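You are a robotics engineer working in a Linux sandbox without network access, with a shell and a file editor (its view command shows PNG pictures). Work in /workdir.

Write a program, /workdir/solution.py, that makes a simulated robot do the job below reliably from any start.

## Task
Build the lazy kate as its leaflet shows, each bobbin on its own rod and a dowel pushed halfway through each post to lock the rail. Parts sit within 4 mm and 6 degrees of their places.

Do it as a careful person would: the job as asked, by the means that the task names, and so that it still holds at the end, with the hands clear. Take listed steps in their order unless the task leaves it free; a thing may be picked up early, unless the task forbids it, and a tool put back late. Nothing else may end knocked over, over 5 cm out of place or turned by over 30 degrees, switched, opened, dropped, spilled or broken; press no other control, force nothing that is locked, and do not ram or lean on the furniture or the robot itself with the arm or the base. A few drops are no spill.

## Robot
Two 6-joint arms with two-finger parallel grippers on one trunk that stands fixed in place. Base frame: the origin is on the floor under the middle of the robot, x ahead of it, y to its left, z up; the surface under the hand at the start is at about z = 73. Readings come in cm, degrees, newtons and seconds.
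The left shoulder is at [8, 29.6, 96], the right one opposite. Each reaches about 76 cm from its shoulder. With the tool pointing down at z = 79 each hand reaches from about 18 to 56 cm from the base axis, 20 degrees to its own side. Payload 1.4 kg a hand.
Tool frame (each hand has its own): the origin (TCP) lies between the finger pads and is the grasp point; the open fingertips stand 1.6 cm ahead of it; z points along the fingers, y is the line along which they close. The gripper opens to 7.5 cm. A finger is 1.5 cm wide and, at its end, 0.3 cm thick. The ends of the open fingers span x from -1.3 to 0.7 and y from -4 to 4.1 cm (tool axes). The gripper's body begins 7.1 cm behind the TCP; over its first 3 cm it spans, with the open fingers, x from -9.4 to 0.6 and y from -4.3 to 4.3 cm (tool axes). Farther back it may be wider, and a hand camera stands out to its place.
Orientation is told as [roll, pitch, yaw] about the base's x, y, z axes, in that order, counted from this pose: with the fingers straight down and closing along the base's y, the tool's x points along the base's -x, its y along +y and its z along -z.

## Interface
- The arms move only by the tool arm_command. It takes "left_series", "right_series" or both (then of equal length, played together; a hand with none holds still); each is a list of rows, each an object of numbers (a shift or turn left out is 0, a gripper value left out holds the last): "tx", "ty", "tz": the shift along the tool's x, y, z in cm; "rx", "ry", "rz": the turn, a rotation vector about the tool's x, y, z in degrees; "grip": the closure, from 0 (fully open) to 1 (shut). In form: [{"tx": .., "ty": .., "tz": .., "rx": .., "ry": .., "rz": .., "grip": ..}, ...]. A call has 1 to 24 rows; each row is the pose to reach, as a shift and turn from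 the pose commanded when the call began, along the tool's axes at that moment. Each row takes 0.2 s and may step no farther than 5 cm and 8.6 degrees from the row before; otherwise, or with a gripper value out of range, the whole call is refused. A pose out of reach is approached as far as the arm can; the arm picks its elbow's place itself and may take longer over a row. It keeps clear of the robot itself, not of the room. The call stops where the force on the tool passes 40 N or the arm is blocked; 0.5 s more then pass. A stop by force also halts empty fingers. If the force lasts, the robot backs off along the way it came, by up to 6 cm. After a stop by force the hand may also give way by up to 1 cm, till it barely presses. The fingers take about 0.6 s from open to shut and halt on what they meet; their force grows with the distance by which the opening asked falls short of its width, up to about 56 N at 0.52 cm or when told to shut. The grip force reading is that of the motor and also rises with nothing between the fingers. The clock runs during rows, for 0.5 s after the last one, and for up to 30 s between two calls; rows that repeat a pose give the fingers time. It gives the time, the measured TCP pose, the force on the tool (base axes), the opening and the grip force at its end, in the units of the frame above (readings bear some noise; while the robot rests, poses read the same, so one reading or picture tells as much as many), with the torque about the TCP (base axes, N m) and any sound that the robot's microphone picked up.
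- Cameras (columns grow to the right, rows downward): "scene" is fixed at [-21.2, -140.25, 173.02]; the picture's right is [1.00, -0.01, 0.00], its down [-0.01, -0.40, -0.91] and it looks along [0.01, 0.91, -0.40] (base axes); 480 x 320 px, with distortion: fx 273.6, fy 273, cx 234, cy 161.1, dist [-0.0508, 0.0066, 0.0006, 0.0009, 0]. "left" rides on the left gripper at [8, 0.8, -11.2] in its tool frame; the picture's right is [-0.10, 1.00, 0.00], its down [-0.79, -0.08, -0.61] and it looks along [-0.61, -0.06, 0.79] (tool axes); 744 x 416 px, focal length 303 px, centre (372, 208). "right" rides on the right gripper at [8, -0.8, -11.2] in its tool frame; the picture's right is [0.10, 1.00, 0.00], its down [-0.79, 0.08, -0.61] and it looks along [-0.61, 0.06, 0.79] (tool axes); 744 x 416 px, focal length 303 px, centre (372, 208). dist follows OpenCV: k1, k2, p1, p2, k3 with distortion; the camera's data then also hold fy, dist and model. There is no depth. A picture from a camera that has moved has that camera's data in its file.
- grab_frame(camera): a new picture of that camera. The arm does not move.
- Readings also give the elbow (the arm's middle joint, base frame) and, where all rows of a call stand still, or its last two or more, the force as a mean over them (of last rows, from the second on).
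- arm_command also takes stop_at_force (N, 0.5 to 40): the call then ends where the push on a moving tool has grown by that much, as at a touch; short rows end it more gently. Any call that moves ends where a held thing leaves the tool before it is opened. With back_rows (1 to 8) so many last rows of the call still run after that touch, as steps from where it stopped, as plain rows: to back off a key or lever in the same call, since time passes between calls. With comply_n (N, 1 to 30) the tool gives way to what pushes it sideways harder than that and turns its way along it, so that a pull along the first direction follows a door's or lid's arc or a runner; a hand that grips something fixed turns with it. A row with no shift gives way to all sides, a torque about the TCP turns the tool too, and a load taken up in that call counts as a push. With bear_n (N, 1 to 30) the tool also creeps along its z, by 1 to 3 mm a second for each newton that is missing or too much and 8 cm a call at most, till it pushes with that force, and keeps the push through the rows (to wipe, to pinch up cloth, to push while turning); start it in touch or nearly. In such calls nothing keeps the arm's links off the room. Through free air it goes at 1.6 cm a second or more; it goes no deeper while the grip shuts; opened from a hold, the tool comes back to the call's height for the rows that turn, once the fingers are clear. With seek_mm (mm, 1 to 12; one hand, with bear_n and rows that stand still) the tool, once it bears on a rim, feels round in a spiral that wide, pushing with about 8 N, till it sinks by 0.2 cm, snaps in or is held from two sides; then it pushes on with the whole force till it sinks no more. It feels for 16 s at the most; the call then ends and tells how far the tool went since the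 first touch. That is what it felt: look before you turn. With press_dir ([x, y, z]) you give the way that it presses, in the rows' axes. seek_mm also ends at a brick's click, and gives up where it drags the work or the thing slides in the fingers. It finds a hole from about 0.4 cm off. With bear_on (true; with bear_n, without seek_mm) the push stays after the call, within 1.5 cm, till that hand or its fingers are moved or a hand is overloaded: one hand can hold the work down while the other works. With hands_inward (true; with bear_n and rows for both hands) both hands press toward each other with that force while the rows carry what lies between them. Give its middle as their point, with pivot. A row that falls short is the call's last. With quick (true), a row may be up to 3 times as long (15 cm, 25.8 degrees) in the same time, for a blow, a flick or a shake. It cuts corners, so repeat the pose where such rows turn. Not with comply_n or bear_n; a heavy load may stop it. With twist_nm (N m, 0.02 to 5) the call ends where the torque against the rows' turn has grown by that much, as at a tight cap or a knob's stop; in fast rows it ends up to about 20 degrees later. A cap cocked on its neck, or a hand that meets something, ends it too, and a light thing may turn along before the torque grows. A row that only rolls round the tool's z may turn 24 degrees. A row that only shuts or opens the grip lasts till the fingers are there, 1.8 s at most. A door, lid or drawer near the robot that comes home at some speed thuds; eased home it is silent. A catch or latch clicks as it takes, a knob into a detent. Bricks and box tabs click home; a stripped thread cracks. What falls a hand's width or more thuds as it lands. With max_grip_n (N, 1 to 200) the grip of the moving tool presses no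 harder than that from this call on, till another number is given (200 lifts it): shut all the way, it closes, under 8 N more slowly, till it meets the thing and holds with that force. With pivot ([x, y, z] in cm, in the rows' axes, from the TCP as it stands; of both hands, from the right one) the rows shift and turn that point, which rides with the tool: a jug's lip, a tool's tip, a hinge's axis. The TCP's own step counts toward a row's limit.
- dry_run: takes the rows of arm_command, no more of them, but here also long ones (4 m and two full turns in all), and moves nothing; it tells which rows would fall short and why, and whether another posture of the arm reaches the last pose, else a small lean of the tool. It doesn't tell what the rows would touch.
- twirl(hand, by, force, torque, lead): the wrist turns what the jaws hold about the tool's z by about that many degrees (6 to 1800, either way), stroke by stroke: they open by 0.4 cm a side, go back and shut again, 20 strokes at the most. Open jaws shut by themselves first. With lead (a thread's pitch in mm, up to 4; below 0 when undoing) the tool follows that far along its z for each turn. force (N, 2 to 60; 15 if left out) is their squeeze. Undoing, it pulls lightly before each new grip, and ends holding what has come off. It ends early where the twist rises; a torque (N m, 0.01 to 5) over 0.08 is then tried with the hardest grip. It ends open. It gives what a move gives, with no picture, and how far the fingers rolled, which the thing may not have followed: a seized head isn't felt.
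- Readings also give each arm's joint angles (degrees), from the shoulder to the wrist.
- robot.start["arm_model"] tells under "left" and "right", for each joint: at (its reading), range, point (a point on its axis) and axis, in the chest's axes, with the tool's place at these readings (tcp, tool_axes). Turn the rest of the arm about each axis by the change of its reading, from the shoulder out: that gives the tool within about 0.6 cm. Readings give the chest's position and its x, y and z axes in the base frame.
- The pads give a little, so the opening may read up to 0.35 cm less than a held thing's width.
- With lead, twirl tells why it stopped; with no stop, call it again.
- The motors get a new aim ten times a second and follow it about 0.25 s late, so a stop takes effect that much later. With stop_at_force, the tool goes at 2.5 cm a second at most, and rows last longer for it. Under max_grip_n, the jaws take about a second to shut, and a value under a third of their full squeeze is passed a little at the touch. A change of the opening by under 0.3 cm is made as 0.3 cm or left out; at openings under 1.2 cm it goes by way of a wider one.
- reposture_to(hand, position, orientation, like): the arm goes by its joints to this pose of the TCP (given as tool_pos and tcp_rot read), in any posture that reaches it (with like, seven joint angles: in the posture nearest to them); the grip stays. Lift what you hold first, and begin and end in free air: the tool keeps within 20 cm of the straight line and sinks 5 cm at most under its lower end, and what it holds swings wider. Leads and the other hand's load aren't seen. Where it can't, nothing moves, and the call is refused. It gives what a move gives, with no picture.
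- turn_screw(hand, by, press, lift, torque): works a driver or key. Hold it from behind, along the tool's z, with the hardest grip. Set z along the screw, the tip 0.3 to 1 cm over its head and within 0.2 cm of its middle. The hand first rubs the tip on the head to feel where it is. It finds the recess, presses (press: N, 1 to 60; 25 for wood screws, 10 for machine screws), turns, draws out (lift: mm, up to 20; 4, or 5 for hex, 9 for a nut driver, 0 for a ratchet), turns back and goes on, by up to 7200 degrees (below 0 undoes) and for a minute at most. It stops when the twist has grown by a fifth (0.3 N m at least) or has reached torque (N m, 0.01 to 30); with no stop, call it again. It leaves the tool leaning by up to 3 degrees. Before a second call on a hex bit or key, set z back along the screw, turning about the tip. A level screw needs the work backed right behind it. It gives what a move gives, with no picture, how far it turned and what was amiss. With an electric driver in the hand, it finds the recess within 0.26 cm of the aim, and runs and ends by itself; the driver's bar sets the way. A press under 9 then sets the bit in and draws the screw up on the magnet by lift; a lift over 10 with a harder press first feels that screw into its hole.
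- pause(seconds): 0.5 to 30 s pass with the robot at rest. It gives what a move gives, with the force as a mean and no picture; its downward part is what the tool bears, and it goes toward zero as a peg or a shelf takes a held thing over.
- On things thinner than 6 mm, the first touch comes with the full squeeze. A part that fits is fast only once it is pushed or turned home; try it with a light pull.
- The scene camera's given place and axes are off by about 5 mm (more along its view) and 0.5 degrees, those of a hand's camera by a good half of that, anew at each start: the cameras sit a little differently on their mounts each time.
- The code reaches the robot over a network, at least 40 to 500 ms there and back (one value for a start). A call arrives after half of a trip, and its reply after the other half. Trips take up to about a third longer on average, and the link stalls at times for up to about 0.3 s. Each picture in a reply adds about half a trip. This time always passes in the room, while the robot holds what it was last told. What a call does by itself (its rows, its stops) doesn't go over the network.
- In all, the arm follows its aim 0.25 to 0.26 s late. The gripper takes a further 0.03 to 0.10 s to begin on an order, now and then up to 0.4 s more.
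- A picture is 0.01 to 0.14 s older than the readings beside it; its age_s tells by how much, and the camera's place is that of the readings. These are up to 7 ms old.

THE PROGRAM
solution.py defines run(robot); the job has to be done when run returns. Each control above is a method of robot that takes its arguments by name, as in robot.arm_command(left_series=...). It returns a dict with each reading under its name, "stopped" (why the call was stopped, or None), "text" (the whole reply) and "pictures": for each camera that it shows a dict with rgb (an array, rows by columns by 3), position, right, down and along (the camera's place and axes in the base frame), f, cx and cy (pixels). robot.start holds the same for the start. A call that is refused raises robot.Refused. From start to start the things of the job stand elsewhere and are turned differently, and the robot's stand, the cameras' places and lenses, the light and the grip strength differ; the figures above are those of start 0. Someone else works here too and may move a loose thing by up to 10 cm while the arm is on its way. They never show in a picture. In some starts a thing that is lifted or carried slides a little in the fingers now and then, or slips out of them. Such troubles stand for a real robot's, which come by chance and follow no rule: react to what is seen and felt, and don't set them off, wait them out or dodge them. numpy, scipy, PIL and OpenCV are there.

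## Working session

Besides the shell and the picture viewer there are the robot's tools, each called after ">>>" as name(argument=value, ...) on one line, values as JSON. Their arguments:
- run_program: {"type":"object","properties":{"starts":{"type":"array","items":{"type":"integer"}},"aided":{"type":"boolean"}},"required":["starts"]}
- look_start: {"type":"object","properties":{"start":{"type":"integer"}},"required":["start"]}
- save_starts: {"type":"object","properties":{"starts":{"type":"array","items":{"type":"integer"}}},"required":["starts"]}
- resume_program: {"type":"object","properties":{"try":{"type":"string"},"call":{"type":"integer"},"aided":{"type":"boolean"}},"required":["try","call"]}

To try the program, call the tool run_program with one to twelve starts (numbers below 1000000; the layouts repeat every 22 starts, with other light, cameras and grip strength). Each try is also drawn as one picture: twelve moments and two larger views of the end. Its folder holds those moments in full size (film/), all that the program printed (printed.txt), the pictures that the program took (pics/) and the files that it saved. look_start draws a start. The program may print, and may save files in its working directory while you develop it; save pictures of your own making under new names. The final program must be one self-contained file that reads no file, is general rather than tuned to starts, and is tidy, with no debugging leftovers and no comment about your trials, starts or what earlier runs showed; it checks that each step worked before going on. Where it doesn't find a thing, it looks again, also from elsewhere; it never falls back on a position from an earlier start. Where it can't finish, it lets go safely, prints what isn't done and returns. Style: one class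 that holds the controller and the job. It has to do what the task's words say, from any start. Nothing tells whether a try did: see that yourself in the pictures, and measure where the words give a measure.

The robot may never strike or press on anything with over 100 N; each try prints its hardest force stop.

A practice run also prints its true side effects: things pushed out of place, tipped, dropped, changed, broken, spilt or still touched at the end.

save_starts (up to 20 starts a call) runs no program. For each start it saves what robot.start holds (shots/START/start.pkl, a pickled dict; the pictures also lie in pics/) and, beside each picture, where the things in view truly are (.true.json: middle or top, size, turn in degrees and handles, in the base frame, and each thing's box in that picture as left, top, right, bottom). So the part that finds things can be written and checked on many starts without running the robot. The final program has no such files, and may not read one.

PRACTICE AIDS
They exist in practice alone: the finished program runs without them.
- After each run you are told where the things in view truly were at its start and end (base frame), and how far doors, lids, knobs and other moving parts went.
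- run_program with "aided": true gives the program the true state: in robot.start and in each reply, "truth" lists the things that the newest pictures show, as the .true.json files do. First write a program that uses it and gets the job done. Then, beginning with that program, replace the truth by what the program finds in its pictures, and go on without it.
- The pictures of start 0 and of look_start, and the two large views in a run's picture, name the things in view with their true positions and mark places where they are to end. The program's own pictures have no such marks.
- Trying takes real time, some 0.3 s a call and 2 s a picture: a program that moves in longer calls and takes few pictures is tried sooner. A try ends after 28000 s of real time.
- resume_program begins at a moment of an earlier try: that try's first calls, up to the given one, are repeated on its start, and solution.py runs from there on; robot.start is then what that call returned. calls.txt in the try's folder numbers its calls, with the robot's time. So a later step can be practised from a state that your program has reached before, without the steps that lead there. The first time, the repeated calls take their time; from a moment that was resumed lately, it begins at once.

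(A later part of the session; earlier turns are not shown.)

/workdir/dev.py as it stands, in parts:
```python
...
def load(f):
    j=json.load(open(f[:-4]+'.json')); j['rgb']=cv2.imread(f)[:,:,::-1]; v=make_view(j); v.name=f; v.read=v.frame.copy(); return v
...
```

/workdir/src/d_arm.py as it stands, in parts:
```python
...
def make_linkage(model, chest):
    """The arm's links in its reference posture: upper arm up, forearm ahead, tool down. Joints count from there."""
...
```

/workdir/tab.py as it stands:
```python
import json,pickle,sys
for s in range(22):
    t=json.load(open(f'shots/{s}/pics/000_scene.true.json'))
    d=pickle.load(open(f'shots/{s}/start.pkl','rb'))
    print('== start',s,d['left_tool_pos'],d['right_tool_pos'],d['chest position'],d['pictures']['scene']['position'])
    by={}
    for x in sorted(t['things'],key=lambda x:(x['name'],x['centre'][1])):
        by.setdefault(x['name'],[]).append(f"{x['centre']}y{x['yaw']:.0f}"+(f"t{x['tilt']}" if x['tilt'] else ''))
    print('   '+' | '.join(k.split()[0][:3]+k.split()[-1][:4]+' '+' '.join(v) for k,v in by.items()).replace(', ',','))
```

```bash
cd /workdir; cat base0.py; cat solution.py | tail -40; python tab.py | head -60; ls runs/008_start0 runs/008_start0/pics | head -40
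```

```text
import numpy as np, time, pickle, cv2
from scipy.spatial.transform import Rotation as Rot
R0=np.diag([-1.,1,-1])
def rpy(r,p,y): return Rot.from_euler('xyz',[r,p,y],degrees=True).as_matrix()@R0
def to_rpy(R): return Rot.from_matrix(R@R0).as_euler('xyz',degrees=True)
class X:
    def __init__(s,robot):
        s.r=robot; s.last=robot.start; s.cmd={}; s.log=[]; s.n=0
        for h in('left','right'): s.sync(h)
    def meas(s,h): return np.array(s.last[h+'_tool_pos'],float),rpy(*s.last[h+'_tcp_rot'])
    def sync(s,h): s.cmd[h]=s.meas(h)
    def rec(s,kind,rep):
        s.log.append((kind,{k:v for k,v in rep.items() if k!='pictures'},{h:(s.cmd[h][0].copy(),s.cmd[h][1].copy()) for h in s.cmd},{c:{a:b for a,b in p.items() if a!='rgb'} for c,p in rep.get('pictures',{}).items()}))
    def move(s,h,p,R=None,grip=None,step=3.0,turn=7.0,hold=0,show=True,**kw):
        p0,Ra=s.cmd[h]; p=np.array(p,float); R=Ra if R is None else R
        d=Ra.T@(p-p0); w=Rot.from_matrix(Ra.T@R).as_rotvec(degrees=True)
        n=max(1,int(np.ceil(max(np.linalg.norm(d)/step,np.linalg.norm(w)/turn))))
        if n+hold>24:
            s.move(h,(p0+p)/2,Ra@Rot.from_rotvec(w/2,degrees=True).as_matrix(),grip,step,turn,0,False,**kw)
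            return s.move(h,p,R,grip,step,turn,hold,show,**kw)
        rows=[]
        for i in list(range(1,n+1))+[n]*hold:
            row=dict(zip(('tx','ty','tz','rx','ry','rz'),[float(v) for v in np.r_[d,w]*i/n]))
            if grip is not None: row['grip']=grip
            rows.append(row)
        s.last=s.r.arm_command(**{h+'_series':rows},**kw)
        s.cmd[h]=(p,R); s.rec('move',s.last)
        if show: s.show(h)
        return s.last
    def show(s,h):
        m,Rm=s.meas(h); p,R=s.cmd[h]
        print(f"t={s.last['time']} {h} cmd {p.round(2)} {to_rpy(R).round(1)} err {(m-p).round(2)} {Rot.from_matrix(Rm@R.T).as_rotvec(degrees=True).round(1)} F {s.last[h+'_wrist_force']} gap {s.last[h+'_finger_gap']} q {s.last[h+'_joint angles']} stop {s.last['stopped']} pics {list(s.last.get('pictures',{}))}")
    def snap(s,c,name=None):
        rep=s.r.grab_frame(camera=c); s.rec('snap',rep); return rep
    def save(s): pickle.dump(s.log,open('log.pkl','wb'))
J=[0,1,3,4,5,6]
class Arm:
    def __init__(s,m,chest=np.array([0,0,96.])):
        s.at=np.array(m['at'])[J]; s.rng=np.array(m['range'])[J]; s.pt=np.array(m['point'])[J]+chest; s.ax=np.array(m['axis'])[J]; s.ax/=np.linalg.norm(s.ax,axis=1)[:,None]
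        s.tcp=np.array(m['tcp'])+chest; s.R=Rot.from_matrix(np.array(m['tool_axes']).T).as_matrix()
    def fk(s,q):
        R=np.eye(3);t=np.zeros(3);P=[];A=[]
        for i in range(6):
            P.append(R@s.pt[i]+t);A.append(R@s.ax[i])
            Ri=Rot.from_rotvec(s.ax[i]*np.radians(q[i]-s.at[i])).as_matrix()
            t=t+R@(s.pt[i]-Ri@s.pt[i]);R=R@Ri
        return R@s.tcp+t,R@s.R,np.array(P),np.array(A)
    def ik(s,p,R,q=None):
        q=s.at.copy() if q is None else np.array(q,float)
        for it in range(60):
            pp,RR,P,A=s.fk(q)
            e=np.r_[p-pp,20*Rot.from_matrix(R@RR.T).as_rotvec()]
            if np.linalg.norm(e)<1e-3:break
            Jm=np.vstack([np.cross(A,pp-P).T,20*A.T])
            dq=np.degrees(np.linalg.solve(Jm.T@Jm+0.5*np.eye(6),Jm.T@e))
            dq*=min(1,20/np.abs(dq).max())
            q=np.clip(q+dq,s.rng[:,0],s.rng[:,1])
        return q,np.linalg.norm(e)
np.set_printoptions(precision=2,suppress=True,linewidth=150)
class Y(X):
    def __init__(s,robot):
        super().__init__(robot); s.arm={h:Arm(robot.start['arm_model'][h]) for h in('left','right')}
    def q(s,h): return np.array(s.last[h+'_joint angles'])[J]
    def repo(s,h,p,R):
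        s.last=s.r.reposture_to(hand=h,position=list(map(float,p)),orientation=list(map(float,to_rpy(R)))); s.cmd[h]=(np.array(p,float),R); s.rec('move',s.last)
    def go(s,h,p,R,**kw):
        q,e=s.arm[h].ik(np.array(p,float),R,s.q(h))
        if e>0.05: print('unreachable',h,p,to_rpy(R),e); return False
        s.move(h,p,R,show=False,hold=1,**kw)
        if 'out of reach' in s.last['text'] or s.last['stopped']:
            print('TROUBLE',h,p,s.last['stopped'],[l for l in s.last['text'].split('\n') if 'reach' in l]); s.sync(h)
        return True
    def view(s,h,T,ahead,pitch,yaw,roll=0,tag=''):
        R=rpy(roll,pitch,yaw); loc=np.array([8-(11.2+ahead)*0.33,0,ahead])
        p=np.array(T)-R@loc
        if s.go(h,p,R):
            s.snap(h); print(len(s.log),tag,h,p)
            Jm=np.vstack([np.cross(A,pp-P).T,20*A.T])
            dq=np.degrees(np.linalg.solve(Jm.T@Jm+0.5*np.eye(6),Jm.T@e))
            dq*=min(1,20/np.abs(dq).max())
            q=np.clip(q+dq,s.rng[:,0],s.rng[:,1])
        return q,np.linalg.norm(e)
np.set_printoptions(precision=2,suppress=True,linewidth=150)
class Y(X):
    def __init__(s,robot):
        super().__init__(robot); s.arm={h:Arm(robot.start['arm_model'][h]) for h in('left','right')}
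    def q(s,h): return np.array(s.last[h+'_joint angles'])[J]
    def repo(s,h,p,R):
        s.last=s.r.reposture_to(hand=h,position=list(map(float,p)),orientation=list(map(float,to_rpy(R)))); s.cmd[h]=(np.array(p,float),R); s.rec('move',s.last)
    def go(s,h,p,R,**kw):
        q,e=s.arm[h].ik(np.array(p,float),R,s.q(h))
        if e>0.05: print('unreachable',h,p,to_rpy(R),e); return False
        s.move(h,p,R,show=False,hold=1,**kw)
        if 'out of reach' in s.last['text'] or s.last['stopped']:
            print('TROUBLE',h,p,s.last['stopped'],[l for l in s.last['text'].split('\n') if 'reach' in l]); s.sync(h)
        return True
    def view(s,h,T,ahead,pitch,yaw,roll=0,tag=''):
        R=rpy(roll,pitch,yaw); loc=np.array([8-(11.2+ahead)*0.33,0,ahead])
        p=np.array(T)-R@loc
        if s.go(h,p,R):
            s.snap(h); print(len(s.log),tag,h,p)
def run(robot):
    x=Y(robot)
    x.repo('right',[36,-25,100],rpy(0,-50,0))
    for pl,rl,g in [([40,12,100],(0,-30,0),0),([40,12,100],(0,-30,0),1),([32,8,97],(0,0,-90),0),([32,8,97],(0,0,-90),1),([44,12,104],(0,-75,-45),0),([34,12,97],(0,0,45),0)]:
        x.repo('left',pl,rpy(*rl)); x.move('left',pl,grip=g,hold=4,show=False)
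        T=np.array(pl)+rpy(*rl)@[-2,0,-7]; best=None
        for pitch in(-50,-60,-70,-80):
            for yaw in(50,60,70,80,90):
                R=rpy(0,pitch,yaw); p=T-R@[-1.5,0,17]; q,e=x.arm['right'].ik(p,R,x.q('right'))
                if e<.05:
                    m=np.min(np.minimum(q-x.arm['right'].rng[:,0],x.arm['right'].rng[:,1]-q))
                    if m>6 and(best is None or yaw-pitch>best[0]): best=(yaw-pitch,p,R)
        if best is None: print('none'); continue
        x.go('right',best[1],best[2]); x.snap('right'); print(best[1],to_rpy(best[2]))
        x.go('right',[36,-25,100],rpy(0,-50,20))
    x.save()
== start 0 [31.5, 23.95, 99.3] [27.32, -0.45, 96.25] [-0.02, -0.0, 95.99] [ -21.2  -140.25  173.02]
   blapeg [44.3,-31.5,76.2]y7 | blubobb [50.0,-17.8,78.9]y162 | endpost [46.5,34.0,82.3]y-90 [46.5,43.0,82.3]y-90 | leawash [36.5,31.0,74.9]y-90 [36.5,38.5,74.9]y-90 [36.5,46.0,74.9]y-90 | locdowe [34.0,-22.0,75.4]y-90 [34.0,-16.0,75.4]y-90 | redbobb [66.3,-20.8,78.9]y-77 | sterod [56.5,32.0,81.4]y-90 [56.5,38.5,81.4]y-90 [56.5,45.0,81.4]y-90 | toprail [32.5,8.0,75.3]y-90 | wooguid [56.5,-29.0,78.3]y-90 | yelbobb [59.4,-11.7,78.9]y57
== start 1 [30.59, 25.01, 96.23] [26.89, -5.2, 96.21] [-0.01, 0.01, 96.01] [-200.57 -223.54  228.31]
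   blapeg [60.1,-37.8,76.2]y-129 | blubobb [58.6,-8.7,78.9]y-38 | endpost [46.5,29.0,82.3]y-90 [46.5,38.0,82.3]y-90 | leawash [36.5,26.0,74.9]y-90 [36.5,33.5,74.9]y-90 [36.5,41.0,74.9]y-90 | locdowe [34.0,-27.0,75.4]y-90 [34.0,-21.0,75.4]y-90 | redbobb [29.1,-38.8,78.9]y120 | sterod [56.5,27.0,81.4]y-90 [56.5,33.5,81.4]y-90 [56.5,40.0,81.4]y-90 | toprail [35.2,6.0,74.9]y-101t2 | wooguid [56.5,-34.0,78.3]y-90 | yelbobb [64.8,-25.1,78.9]y23
== start 2 [22.49, 49.77, 100.27] [28.74, -41.77, 96.01] [-0.01, -0.01, 95.99] [-180.65 -134.01  228.13]
   blubobb [53.3,-11.5,78.9]y-48 | bobyarn [-6.9,72.4,77.9]y30 | drospin [-10.3,77.4,108.4]y-90t11 [-0.7,77.4,108.4]y90t11 | endpost [41.5,24.0,82.3]y-90 | leawash [31.5,21.0,74.9]y-90 [31.5,28.5,74.9]y-90 [31.5,36.0,74.9]y-90 | locdowe [29.0,-32.0,75.4]y-90 [29.0,-26.0,75.4]y-90 | redbobb [44.7,-40.2,78.9]y-109 | sterod [51.5,35.0,81.4]y-90 | toprail [27.3,2.7,75.1]y105t2 | wooguid [51.5,-39.0,78.3]y-90 | yelbobb [34.4,-53.9,75.7]y171t90
== start 3 [28.37, 27.26, 96.25] [26.94, -4.15, 96.27] [-0.01, 0.0, 96.0] [  2.27   0.49 148.68]
   blapeg [28.5,-30.0,76.2]y24 | blubobb [55.5,-19.1,78.9]y27 | endpost [46.5,34.0,82.3]y-90 [46.5,43.0,82.3]y-90 | leawash [36.5,31.0,74.9]y-90 [36.5,38.5,74.9]y-90 [36.5,46.0,74.9]y-90 | locdowe [34.0,-22.0,75.4]y-90 [34.0,-16.0,75.4]y-90 | redbobb [46.7,-21.0,78.9]y179 | sterod [56.5,32.0,81.4]y-90 [56.5,38.5,81.4]y-90 [56.5,45.0,81.4]y-90 | toprail [32.5,8.0,75.3]y-90 | wooguid [56.5,-29.0,78.3]y-90 | yelbobb [65.3,-22.0,78.9]y66
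== start 4 [31.62, 23.84, 102.74] [27.29, 0.7, 96.27] [0.0, -0.01, 96.0] [ -75.41 -139.16  184.89]
   blapeg [59.1,-33.8,76.2]y-47 | blubobb [49.3,-16.2,78.9]y136 | endpost [41.5,34.0,82.3]y-90 [41.5,43.0,82.3]y-90 | leawash [31.5,31.0,74.9]y-90 [31.5,38.5,74.9]y-90 [31.5,46.0,74.9]y-90 | locdowe [29.0,-22.0,75.4]y-90 [29.0,-16.0,75.4]y-90 | redbobb [60.0,-24.0,78.9]y136 | sterod [51.5,32.0,81.4]y-90 [51.5,38.5,81.4]y-90 [51.5,45.0,81.4]y-90 | toprail [23.2,8.7,74.5]y93 | wooguid [51.5,-29.0,78.3]y-90 | yelbobb [41.1,-32.2,78.9]y87
== start 5 [35.58, 22.23, 96.22] [31.99, -9.44, 96.25] [-0.0, -0.02, 96.0] [ -89.75 -242.86  153.12]
   blapeg [66.1,-32.3,76.2]y-3 | blubobb [59.0,-12.7,78.9]y-14 | endpost [46.5,24.0,82.3]y-90 [46.5,33.0,82.3]y-90 | leawash [36.5,21.0,74.9]y-90 [36.5,28.5,74.9]y-90 [36.5,36.0,74.9]y-90 | locdowe [34.0,-32.0,75.4]y-90 [34.0,-26.0,75.4]y-90 | redbobb [48.6,-53.1,75.7]y174t90 | sterod [56.5,22.0,81.4]y-90 [56.5,28.5,81.4]y-90 [56.5,35.0,81.4]y-90 | toprail [29.9,-6.4,74.9]y-100t2 | wooguid [56.5,-39.0,78.3]y-90 | yelbobb [62.6,-40.5,78.9]y1
== start 6 [33.36, 21.32, 98.31] [28.28, -42.82, 95.9] [0.0, -0.02, 95.99] [  2.17  -0.99 148.64]
   blapeg [57.5,-33.2,76.2]y5 | blubobb [53.8,-19.9,78.9]y-46 | endpost [41.5,24.0,82.3]y-90 [41.5,33.0,82.3]y-90 | lazbase [41.5,-2.0,75.1]y-90 | leawash [31.5,21.0,74.9]y-90 [31.5,28.5,74.9]y-90 [31.5,36.0,74.9]y-90 | locdowe [29.0,-32.0,75.4]y-90 [29.0,-26.0,75.4]y-90 | redbobb [37.7,-39.7,78.9]y-58 | sterod [51.5,22.0,81.4]y-90 [51.5,28.5,81.4]y-90 | toprail [27.5,-2.0,75.3]y-90 | wooguid [51.5,-39.0,78.3]y-90 | yelbobb [27.6,-43.0,78.9]y131
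== start 7 [32.91, 28.6, 99.31] [27.25, -3.38, 96.21] [0.0, 0.0, 96.0] [ -87.6  -114.03  228.28]
   blapeg [56.8,-29.5,76.2]y-155 | blubobb [48.0,-22.8,78.9]y-113 | endpost [46.5,29.0,82.3]y-90 [46.5,38.0,82.3]y-90 | leawash [36.5,26.0,74.9]y-90 [36.5,33.5,74.9]y-90 [36.5,41.0,74.9]y-90 | locdowe [34.0,-27.0,75.4]y-90 [34.0,-21.0,75.4]y-90 | redbobb [50.3,-36.4,78.9]y42 | sterod [56.5,27.0,81.4]y-90 [56.5,33.5,81.4]y-90 [56.5,40.0,81.4]y-90 | toprail [32.5,3.0,75.3]y-90 | wooguid [56.5,-34.0,78.3]y-90 | yelbobb [30.4,-36.0,78.9]y-107
== start 8 [24.65, 47.75, 96.12] [30.65, -13.49, 100.79] [-0.02, 0.02, 96.01] [ -36.53 -208.56  152.84]
   blapeg [57.5,-25.0,76.2]y-56 | blubobb [46.6,-29.2,78.9]y-80 | endpost [46.5,19.0,82.3]y-90 [46.5,28.0,82.3]y-90 | leawash [36.5,16.0,74.9]y-90 [36.5,23.5,74.9]y-90 [36.5,31.0,74.9]y-90 | locdowe [34.0,-37.0,75.4]y-90 [34.0,-31.0,75.4]y-90 | redbobb [55.2,-58.8,75.7]y5t90 | sterod [56.5,17.0,81.4]y-90 [56.5,23.5,81.4]y-90 [56.5,30.0,81.4]y-90 | toprail [34.1,-11.7,75.1]y77t2 | wooguid [56.5,-44.0,78.3]y-90 | yelbobb [60.1,-17.8,78.9]y84
== start 9 [28.04, 28.0, 96.23] [27.32, 0.38, 98.34] [-0.0, 0.02, 96.0] [ -66.04 -226.57  169.63]
   blapeg [32.1,-3.2,76.2]y124 | blubobb [24.1,-34.3,78.9]y-25 | endpost [41.5,29.0,82.3]y-90 [41.5,38.0,82.3]y-90 | leawash [31.5,26.0,74.9]y-90 [31.5,33.5,74.9]y-90 [31.5,41.0,74.9]y-90 | locdowe [29.0,-27.0,75.4]y-90 [29.0,-21.0,75.4]y-90 | redbobb [43.2,-31.1,78.9]y170 | sterod [51.5,27.0,81.4]y-90 [51.5,33.5,81.4]y-90 [51.5,40.0,81.4]y-90 | toprail [26.6,6.4,75.3]y90 | wooguid [51.5,-34.0,78.3]y-90 | yelbobb [61.0,-23.2,78.9]y142
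== start 10 [34.81, 18.95, 96.2] [31.59, -11.22, 96.21] [0.02, -0.01, 96.0] [-152.04 -126.12  171.31]
   blapeg [49.5,-46.2,75.3]y-29 | blubobb [60.6,-30.1,78.9]y-138 | endpost [46.5,24.0,82.3]y-90 [46.5,33.0,82.3]y-90 | leawash [36.5,21.0,74.9]y-90 [36.5,28.5,74.9]y-90 [36.5,36.0,74.9]y-90 | locdowe [34.0,-32.0,75.4]y-90 [34.0,-26.0,75.4]y-90 | redbobb [32.6,-44.8,78.9]y-167 | sterod [56.5,22.0,81.4]y-90 [56.5,28.5,81.4]y-90 [56.5,35.0,81.4]y-90 | toprail [32.5,-6.6,75.1]y110t2 | wooguid [56.5,-39.0,78.3]y-90 | yelbobb [59.3,6.4,78.9]y-140
== start 11 [29.3, 33.79, 96.23] [30.84, -37.31, 96.04] [-0.01, 0.0, 96.02] [ -45.92 -116.95  227.69]
   blapeg [37.2,-4.0,76.2]y66 | blubobb [65.2,-24.6,78.9]y-66 | endpost [46.5,34.0,82.3]y-90 [46.5,43.0,82.3]y-90 | lazbase [46.5,8.0,75.1]y-90 | leawash [36.5,31.0,74.9]y-90 [36.5,38.5,74.9]y-90 [36.5,46.0,74.9]y-90 | locdowe [34.0,-22.0,75.4]y-90 [34.0,-16.0,75.4]y-90 | redbobb [53.1,-22.3,78.9]y120 | sterod [56.5,32.0,81.4]y-90 [56.5,38.5,81.4]y-90 | toprail [41.3,-11.3,74.5]y-177 | wooguid [56.5,-29.0,78.3]y-90 | yelbobb [57.5,5.5,78.9]y128
== start 12 [29.41, 40.5, 96.25] [31.33, -35.66, 95.88] [0.0, 0.01, 96.0] [-100.44 -178.6   149.55]
   blapeg [38.9,-5.9,76.2]y-88 | blubobb [39.7,-21.9,78.9]y93 | endpost [46.5,39.0,82.3]y-90 [46.5,48.0,82.3]y-90 | lazbase [46.5,13.0,75.1]y-90 | leawash [36.5,36.0,74.9]y-90 [36.5,43.5,74.9]y-90 [36.5,51.0,74.9]y-90 | locdowe [34.0,-17.0,75.4]y-90 [34.0,-11.0,75.4]y-90 | redbobb [49.6,-28.0,78.9]y-114 | sterod [56.5,37.0,81.4]y-90 [56.5,43.5,81.4]y-90 [56.5,50.0,81.4]y-90 | toprail [33.1,11.7,75.3]y-100 | yelbobb [50.8,-12.7,78.9]y146
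== start 13 [32.05, 23.05, 96.26] [27.34, -0.37, 96.27] [0.0, 0.0, 96.01] [ -37.7  -187.59  192.63]
   blapeg [27.5,-19.1,76.2]y-44 | blubobb [63.1,-35.9,78.9]y-88 | endpost [46.5,29.0,82.3]y-90 [46.5,38.0,82.3]y-90 | leawash [36.5,26.0,74.9]y-90 [36.5,33.5,74.9]y-90 [36.5,41.0,74.9]y-90 | locdowe [34.0,-27.0,75.4]y-90 [34.0,-21.0,75.4]y-90 | redbobb [44.0,-33.0,78.9]y-94 | sterod [56.5,27.0,81.4]y-90 [56.5,33.5,81.4]y-90 [56.5,40.0,81.4]y-90 | toprail [32.5,3.0,75.3]y-90 | wooguid [56.5,-34.0,78.3]y-90 | yelbobb [34.1,-47.5,75.7]y-12t90
== start 14 [31.18, 12.35, 96.23] [35.42, -17.42, 96.22] [0.02, 0.02, 95.99] [ -42.08 -192.72  175.73]
   blapeg [58.2,-43.5,76.2]y167 | blubobb [23.4,-42.3,78.9]y179 | endpost [41.5,19.0,82.3]y-90 [41.5,28.0,82.3]y-90 | leawash [31.5,16.0,74.9]y-90 [31.5,23.5,74.9]y-90 [31.5,31.0,74.9]y-90 | locdowe [29.0,-37.0,75.4]y-90 [29.0,-31.0,75.4]y-90 | redbobb [39.7,-46.7,78.9]y-23 | sterod [51.5,17.0,81.4]y-90 [51.5,23.5,81.4]y-90 [51.5,30.0,81.4]y-90 | toprail [27.5,-7.0,75.3]y-90 | wooguid [51.5,-44.0,78.3]y-90 | yelbobb [43.9,-31.7,78.9]y-123
== start 15 [33.04, 21.99, 96.23] [27.04, -4.61, 96.22] [0.01, -0.01, 96.01] [ -46.94 -166.91  217.99]
   blapeg [32.5,-36.7,76.2]y16 | blubobb [50.5,-28.8,78.9]y-2 | endpost [46.5,24.0,82.3]y-90 [46.5,33.0,82.3]y-90 | leawash [36.5,21.0,74.9]y-90 [36.5,28.5,74.9]y-90 [36.5,36.0,74.9]y-90 | locdowe [34.0,-32.0,75.4]y-90 [34.0,-26.0,75.4]y-90 | redbobb [58.4,-29.8,78.9]y9 | sterod [56.5,22.0,81.4]y-90 [56.5,28.5,81.4]y-90 [56.5,35.0,81.4]y-90 | toprail [29.3,-6.2,74.9]y-91t15 | wooguid [56.5,-39.0,78.3]y-90 | yelbobb [59.8,-17.1,78.9]y80
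== start 16 [32.49, 22.54, 96.2] [27.66, -43.69, 99.76] [-0.01, 0.0, 96.01] [-112.82 -152.58  175.27]
   blapeg [58.7,-43.8,76.2]y-86 | blubobb [46.8,-54.0,75.7]y0t90 | endpost [46.5,24.0,82.3]y-90 [46.5,33.0,82.3]y-90 | lazbase [46.5,-2.0,75.1]y-90 | leawash [36.5,21.0,74.9]y-90 [36.5,28.5,74.9]y-90 [36.5,36.0,74.9]y-90 | locdowe [34.0,-32.0,75.4]y-90 [34.0,-26.0,75.4]y-90 | redbobb [29.4,-39.4,78.9]y-36 | sterod [56.5,22.0,81.4]y-90 [56.5,28.5,81.4]y-90 | toprail [32.5,-2.0,75.3]y-90 | wooguid [56.5,-39.0,78.3]y-90 | yelbobb [44.2,-30.0,78.9]y166
== start 17 [31.22, 24.34, 96.21] [27.29, -0.7, 96.25] [-0.0, 0.01, 96.01] [ -90.77 -155.69  172.26]
   blapeg [33.0,-50.5,74.1]y-12t90 | blubobb [61.3,-24.1,78.9]y-36 | endpost [41.5,34.0,82.3]y-90 [41.5,43.0,82.3]y-90 | leawash [31.5,31.0,74.9]y-90 [31.5,38.5,74.9]y-90 [31.5,46.0,74.9]y-90 | locdowe [29.0,-22.0,75.4]y-90 [29.0,-16.0,75.4]y-90 | redbobb [44.7,-26.0,78.9]y45 | sterod [51.5,32.0,81.4]y-90 [51.5,38.5,81.4]y-90 [51.5,45.0,81.4]y-90 | toprail [27.6,4.2,75.1]y-111t2 | wooguid [51.5,-29.0,78.3]y-90 | yelbobb [52.9,-14.8,78.9]y176
== start 18 [33.59, 20.99, 96.22] [29.15, -41.34, 100.66] [-0.0, -0.0, 95.98] [-164.14 -156.03  198.23]
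   blapeg [35.9,-38.7,76.2]y-13 | blubobb [52.8,-48.7,75.7]y165t90 | bluboar [55.5,3.0,74.9]y-90 | endpost [46.5,29.0,82.3]y-90 [46.5,38.0,82.3]y-90 | lazbase [46.5,3.0,75.1]y-90 | leawash [36.5,26.0,74.9]y-90 [36.5,33.5,74.9]y-90 [36.5,41.0,74.9]y-90 | locdowe [34.0,-27.0,75.4]y-90 [34.0,-21.0,75.4]y-90 | redbobb [64.5,-36.2,78.9]y-105 | sterod [56.5,27.0,81.4]y-90 | toprail [32.5,3.0,75.3]y-90 | wooguid [56.5,-34.0,78.3]y-90 | yelbobb [50.8,-23.3,78.9]y-7
== start 19 [29.07, 16.46, 102.12] [31.47, -11.15, 99.19] [-0.01, 0.01, 96.0] [ -60.24 -119.96  229.86]
   blapeg [44.8,-38.4,76.2]y88 | blubobb [65.4,-36.6,78.9]y-36 | endpost [46.5,24.0,82.3]y-90 [46.5,33.0,82.3]y-90 | leawash [36.5,21.0,74.9]y-90 [36.5,28.5,74.9]y-90 [36.5,36.0,74.9]y-90 | locdowe [34.0,-32.0,75.4]y-90 [34.0,-26.0,75.4]y-90 | redbobb [47.0,-27.9,78.9]y-3 | sterod [56.5,22.0,81.4]y-90 [56.5,28.5,81.4]y-90 [56.5,35.0,81.4]y-90 | toprail [32.5,-2.0,75.3]y-90 | wooguid [56.5,-39.0,78.3]y-90 | yelbobb [58.8,-6.5,78.9]y-45
== start 20 [28.42, 27.57, 101.65] [27.21, -1.98, 96.29] [-0.0, -0.02, 96.01] [-173.5  -224.72  232.14]
   blubobb [46.8,-14.6,78.9]y-68 | endpost [46.5,34.0,82.3]y-90 [46.5,43.0,82.3]y-90 | lazbase [46.5,8.0,75.1]y-90 | leawash [36.5,31.0,74.9]y-90 [36.5,38.5,74.9]y-90 [36.5,46.0,74.9]y-90 | locdowe [34.0,-22.0,75.4]y-90 [34.0,-16.0,75.4]y-90 | redbobb [35.3,-11.2,78.9]y-93 | sterod [56.5,32.0,81.4]y-90 [56.5,38.5,81.4]y-90 [56.5,45.0,81.4]y-90 | toprail [36.9,8.5,74.5]y93 | wooguid [56.5,-29.0,78.3]y-90 | yelbobb [64.1,-25.8,78.9]y23
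== start 21 [30.14, 25.56, 100.93] [27.01, -4.78, 98.78] [-0.0, 0.0, 95.99] [ -53.06 -114.9   232.51]
   blapeg [28.1,-28.0,76.2]y-71 | blubobb [48.4,-19.2,78.9]y-46 | endpost [46.5,29.0,82.3]y-90 [46.5,38.0,82.3]y-90 | leawash [36.5,26.0,74.9]y-90 [36.5,33.5,74.9]y-90 [36.5,41.0,74.9]y-90 | locdowe [34.0,-27.0,75.4]y-90 [34.0,-21.0,75.4]y-90 | redbobb [42.0,-35.7,78.9]y115 | sterod [56.5,27.0,81.4]y-90 [56.5,33.5,81.4]y-90 [56.5,40.0,81.4]y-90 | toprail [32.5,-1.7,75.1]y-76t2 | wooguid [56.5,-34.0,78.3]y-90 | yelbobb [63.0,-30.3,78.9]y-27
runs/008_start0:
calls.txt
film
film.png
log.pkl
pics
printed.txt
solution.py

runs/008_start0/pics:
000_left.json
000_left.png
000_right.json
000_right.png
000_scene.json
000_scene.png
006_right.json
006_right.png
012_right.json
012_right.png
019_right.json
019_right.png
025_right.json
025_right.png
032_right.json
032_right.png
038_right.json
038_right.png
```

View /workdir/start0/pics/000_right.png

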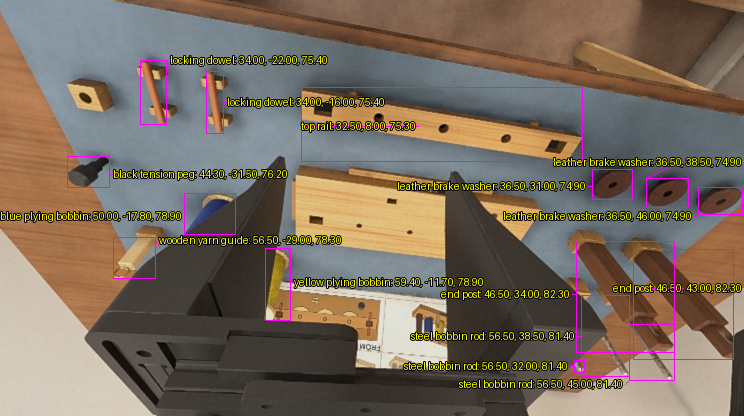

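View /workdir/start0/pics/000_left.png

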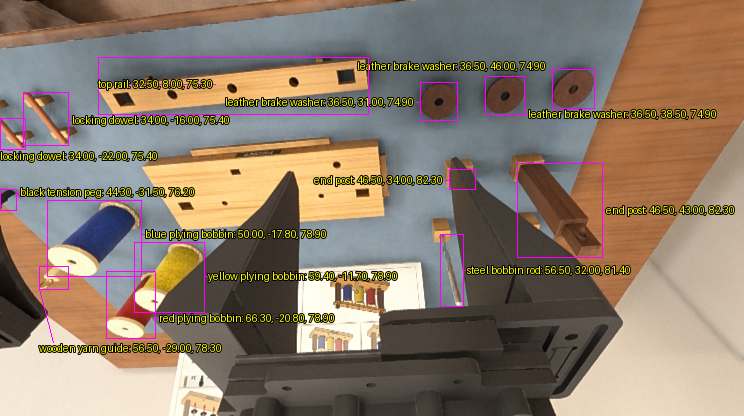

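```bash
cd /workdir; cat start0/pics/000_left.json; echo; python - <<'E'
import pickle,numpy as np
exec(open('dev.py').read())
s=pickle.load(open('shots/0/start.pkl','rb'))
print(s.keys()); print(s['arm_model']['left']); 
for h in ('left','right'):
    L=make_linkage(s['arm_model'][h],np.array(s['chest position'])); print(L)
print({k:v for k,v in s['pictures']['left'].items() if k!='rgb'})
E
cat shots/0/pics/000_scene.true.json | head -c 1500; cat runs/008_start0/calls.txt | head -5; cat mont.py
```

```text
{"position": [23.53, 24.74, 110.41], "right": [0.1033, 0.9946, 0.004], "down": [0.7852, -0.084, 0.6135], "along": [0.6106, -0.0602, -0.7896], "f": 302.9, "cx": 372.0, "cy": 208.0, "age_s": 0.039}
dict_keys(['stopped', 'text', 'time', 'left_tool_pos', 'left_tcp_rot', 'left_wrist_force', 'left_moment', 'left_finger_gap', 'left_grip_force', 'left_joint angles', 'left_elbow', 'right_tool_pos', 'right_tcp_rot', 'right_wrist_force', 'right_moment', 'right_finger_gap', 'right_grip_force', 'right_joint angles', 'right_elbow', 'chest position', 'chest axes', 'pictures', 'arm_model'])
{'at': [11.59, 7.05, 0.0, 94.09, 78.73, 90.21, 11.27], 'range': [[-148.0, 173.0], [-88.0, 118.0], [0.0, 0.0], [2.0, 175.0], [-88.0, 88.0], [2.0, 178.0], [-118.0, 118.0]], 'point': [[6.0, 30.0, -4.09], [7.96, 29.6, 0.0], [7.96, 29.6, 0.0], [11.13, 28.94, 26.2], [35.82, 23.88, 27.35], [39.7, 23.09, 19.96], [35.84, 23.89, 16.42]], 'axis': [[0.0, 0.0, -1.0], [0.2009, 0.9796, 0.0], [0.0, 0.0, 0.0], [0.2009, 0.9796, 0.0], [0.2009, 0.9796, 0.0], [0.9796, -0.2009, 0.0023], [-0.003, -0.0032, 1.0]], 'slides': [False, False, False, False, False, False, False], 'tcp': [31.48, 23.96, 3.31], 'tool_axes': [[-1.0, 0.0057, -0.003], [0.0057, 1.0, 0.0032], [0.003, 0.0032, -1.0]]}
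namespace(foot=array([ 5.98, 30.  , 91.9 ]), links=array([[  2.  ,   0.  ,   4.09],
       [ -0.  ,  -0.01,  26.4 ],
       [ 24.51,   0.  ,   6.  ],
       [ -0.01,   0.  ,  -7.4 ],
       [ -4.4 ,   0.  , -16.63]]), limits=array([[-173.,  148.],
       [ -88.,  118.],
       [ -88.,   85.],
       [-178.,   -2.],
       [ -88.,   88.],
       [-118.,  118.]]))
namespace(foot=array([  5.98, -30.  ,  91.9 ]), links=array([[  2.  ,   0.01,   4.09],
       [  0.  ,  -0.  ,  26.4 ],
       [ 24.49,  -0.  ,   6.  ],
       [ -0.  ,   0.  ,  -7.4 ],
       [ -4.4 ,  -0.  , -16.63]]), limits=array([[-148.,  173.],
       [ -88.,  118.],
       [ -88.,   85.],
       [-178.,   -2.],
       [ -88.,   88.],
       [-118.,  118.]]))
{'position': array([ 23.53,  24.74, 110.41]), 'right': array([0.1 , 0.99, 0.  ]), 'down': array([ 0.79, -0.08,  0.61]), 'along': array([ 0.61, -0.06, -0.79]), 'f': 302.9, 'cx': 372.0, 'cy': 208.0, 'age_s': 0.039}
{"time_s": 0.0, "things": [{"name": "steel bobbin rod", "centre": [56.5, 45.0, 81.4], "size": [0.8, 0.8, 15.0], "yaw": -90.0, "tilt": 0, "foot_top_z": [73.9, 88.9]}, {"name": "leather brake washer", "centre": [36.5, 46.0, 74.9], "size": [4.2, 4.0, 0.5], "yaw": -90.0, "tilt": 0, "foot_top_z": [74.7, 75.2]}, {"name": "red plying bobbin", "centre": [66.3, -20.8, 78.9], "size": [5.6, 5.3, 10.0], "yaw": -77.0, "tilt": 0, "foot_top_z": [73.9, 83.9], "box": [381, 216, 396, 236]}, {"name": "steel bobbin rod", "centre": [56.5, 38.5, 81.4], "size": [0.8, 0.8, 15.0], "yaw": -90.0, "tilt": 0, "foot_top_z": [73.9, 88.9]}, {"name": "leather brake washer", "centre": [36.5, 38.5, 74.9], "size": [4.2, 4.0, 0.5], "yaw": -90.0, "tilt": 0, "foot_top_z": [74.7, 75.2]}, {"name": "yellow plying bobbin", "centre": [59.4, -11.7, 78.9], "size": [5.6, 5.3, 10.0], "yaw":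 57.0, "tilt": 0, "foot_top_z": [73.9, 83.9], "box": [363, 206, 376, 226]}, {"name": "steel bobbin rod", "centre": [56.5, 32.0, 81.4], "size": [0.8, 0.8, 15.0], "yaw": -90.0, "tilt": 0, "foot_top_z": [73.9, 88.9]}, {"name": "leather brake washer", "centre": [36.5, 31.0, 74.9], "size": [4.2, 4.0, 0.5], "yaw": -90.0, "tilt": 0, "foot_top_z": [74.7, 75.2]}, {"name": "blue plying bobbin", "centre": [50.0, -17.8, 78.9], "size": [5.6, 5.3, 10.0], "yaw": 162.0, "tilt": 0, "foot_top_z": [73.9, 83.9], "box": [351, 213, 364, 234]}, {"name": "end post", "centre": [46.5, 43.0, 82.3], "size": [2.8, 2.4, 16.4], "yaw": -90.0, "tilt": 0, "foot_top_z": [1 1.5 s reposture_to
2 2.6 s reposture_to
3 4.2 s arm_command
4 7.9 s arm_command
5 8.1 s grab_frame
import sys,cv2,numpy as np
def mont(paths,out,cols=2,scale=1.0):
    ims=[cv2.imread(p) for p in paths]
    ims=[cv2.resize(i,None,fx=scale,fy=scale,interpolation=cv2.INTER_CUBIC if scale>1 else cv2.INTER_AREA) for i in ims]
    h=max(i.shape[0] for i in ims); w=max(i.shape[1] for i in ims)
    rows=(len(ims)+cols-1)//cols
    M=np.zeros((rows*h,cols*w,3),np.uint8)
    for k,i in enumerate(ims):
        r,c=divmod(k,cols); M[r*h:r*h+i.shape[0],c*w:c*w+i.shape[1]]=i
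        cv2.putText(M,paths[k].split('/')[-1][:-4] if 'shots' not in paths[k] else paths[k].split('/')[1],(c*w+4,r*h+14),0,0.45,(0,255,0),1)
    cv2.imwrite(out,M)
if __name__=='__main__':
    mont(sys.argv[4:],sys.argv[1],int(sys.argv[2]),float(sys.argv[3]))
```

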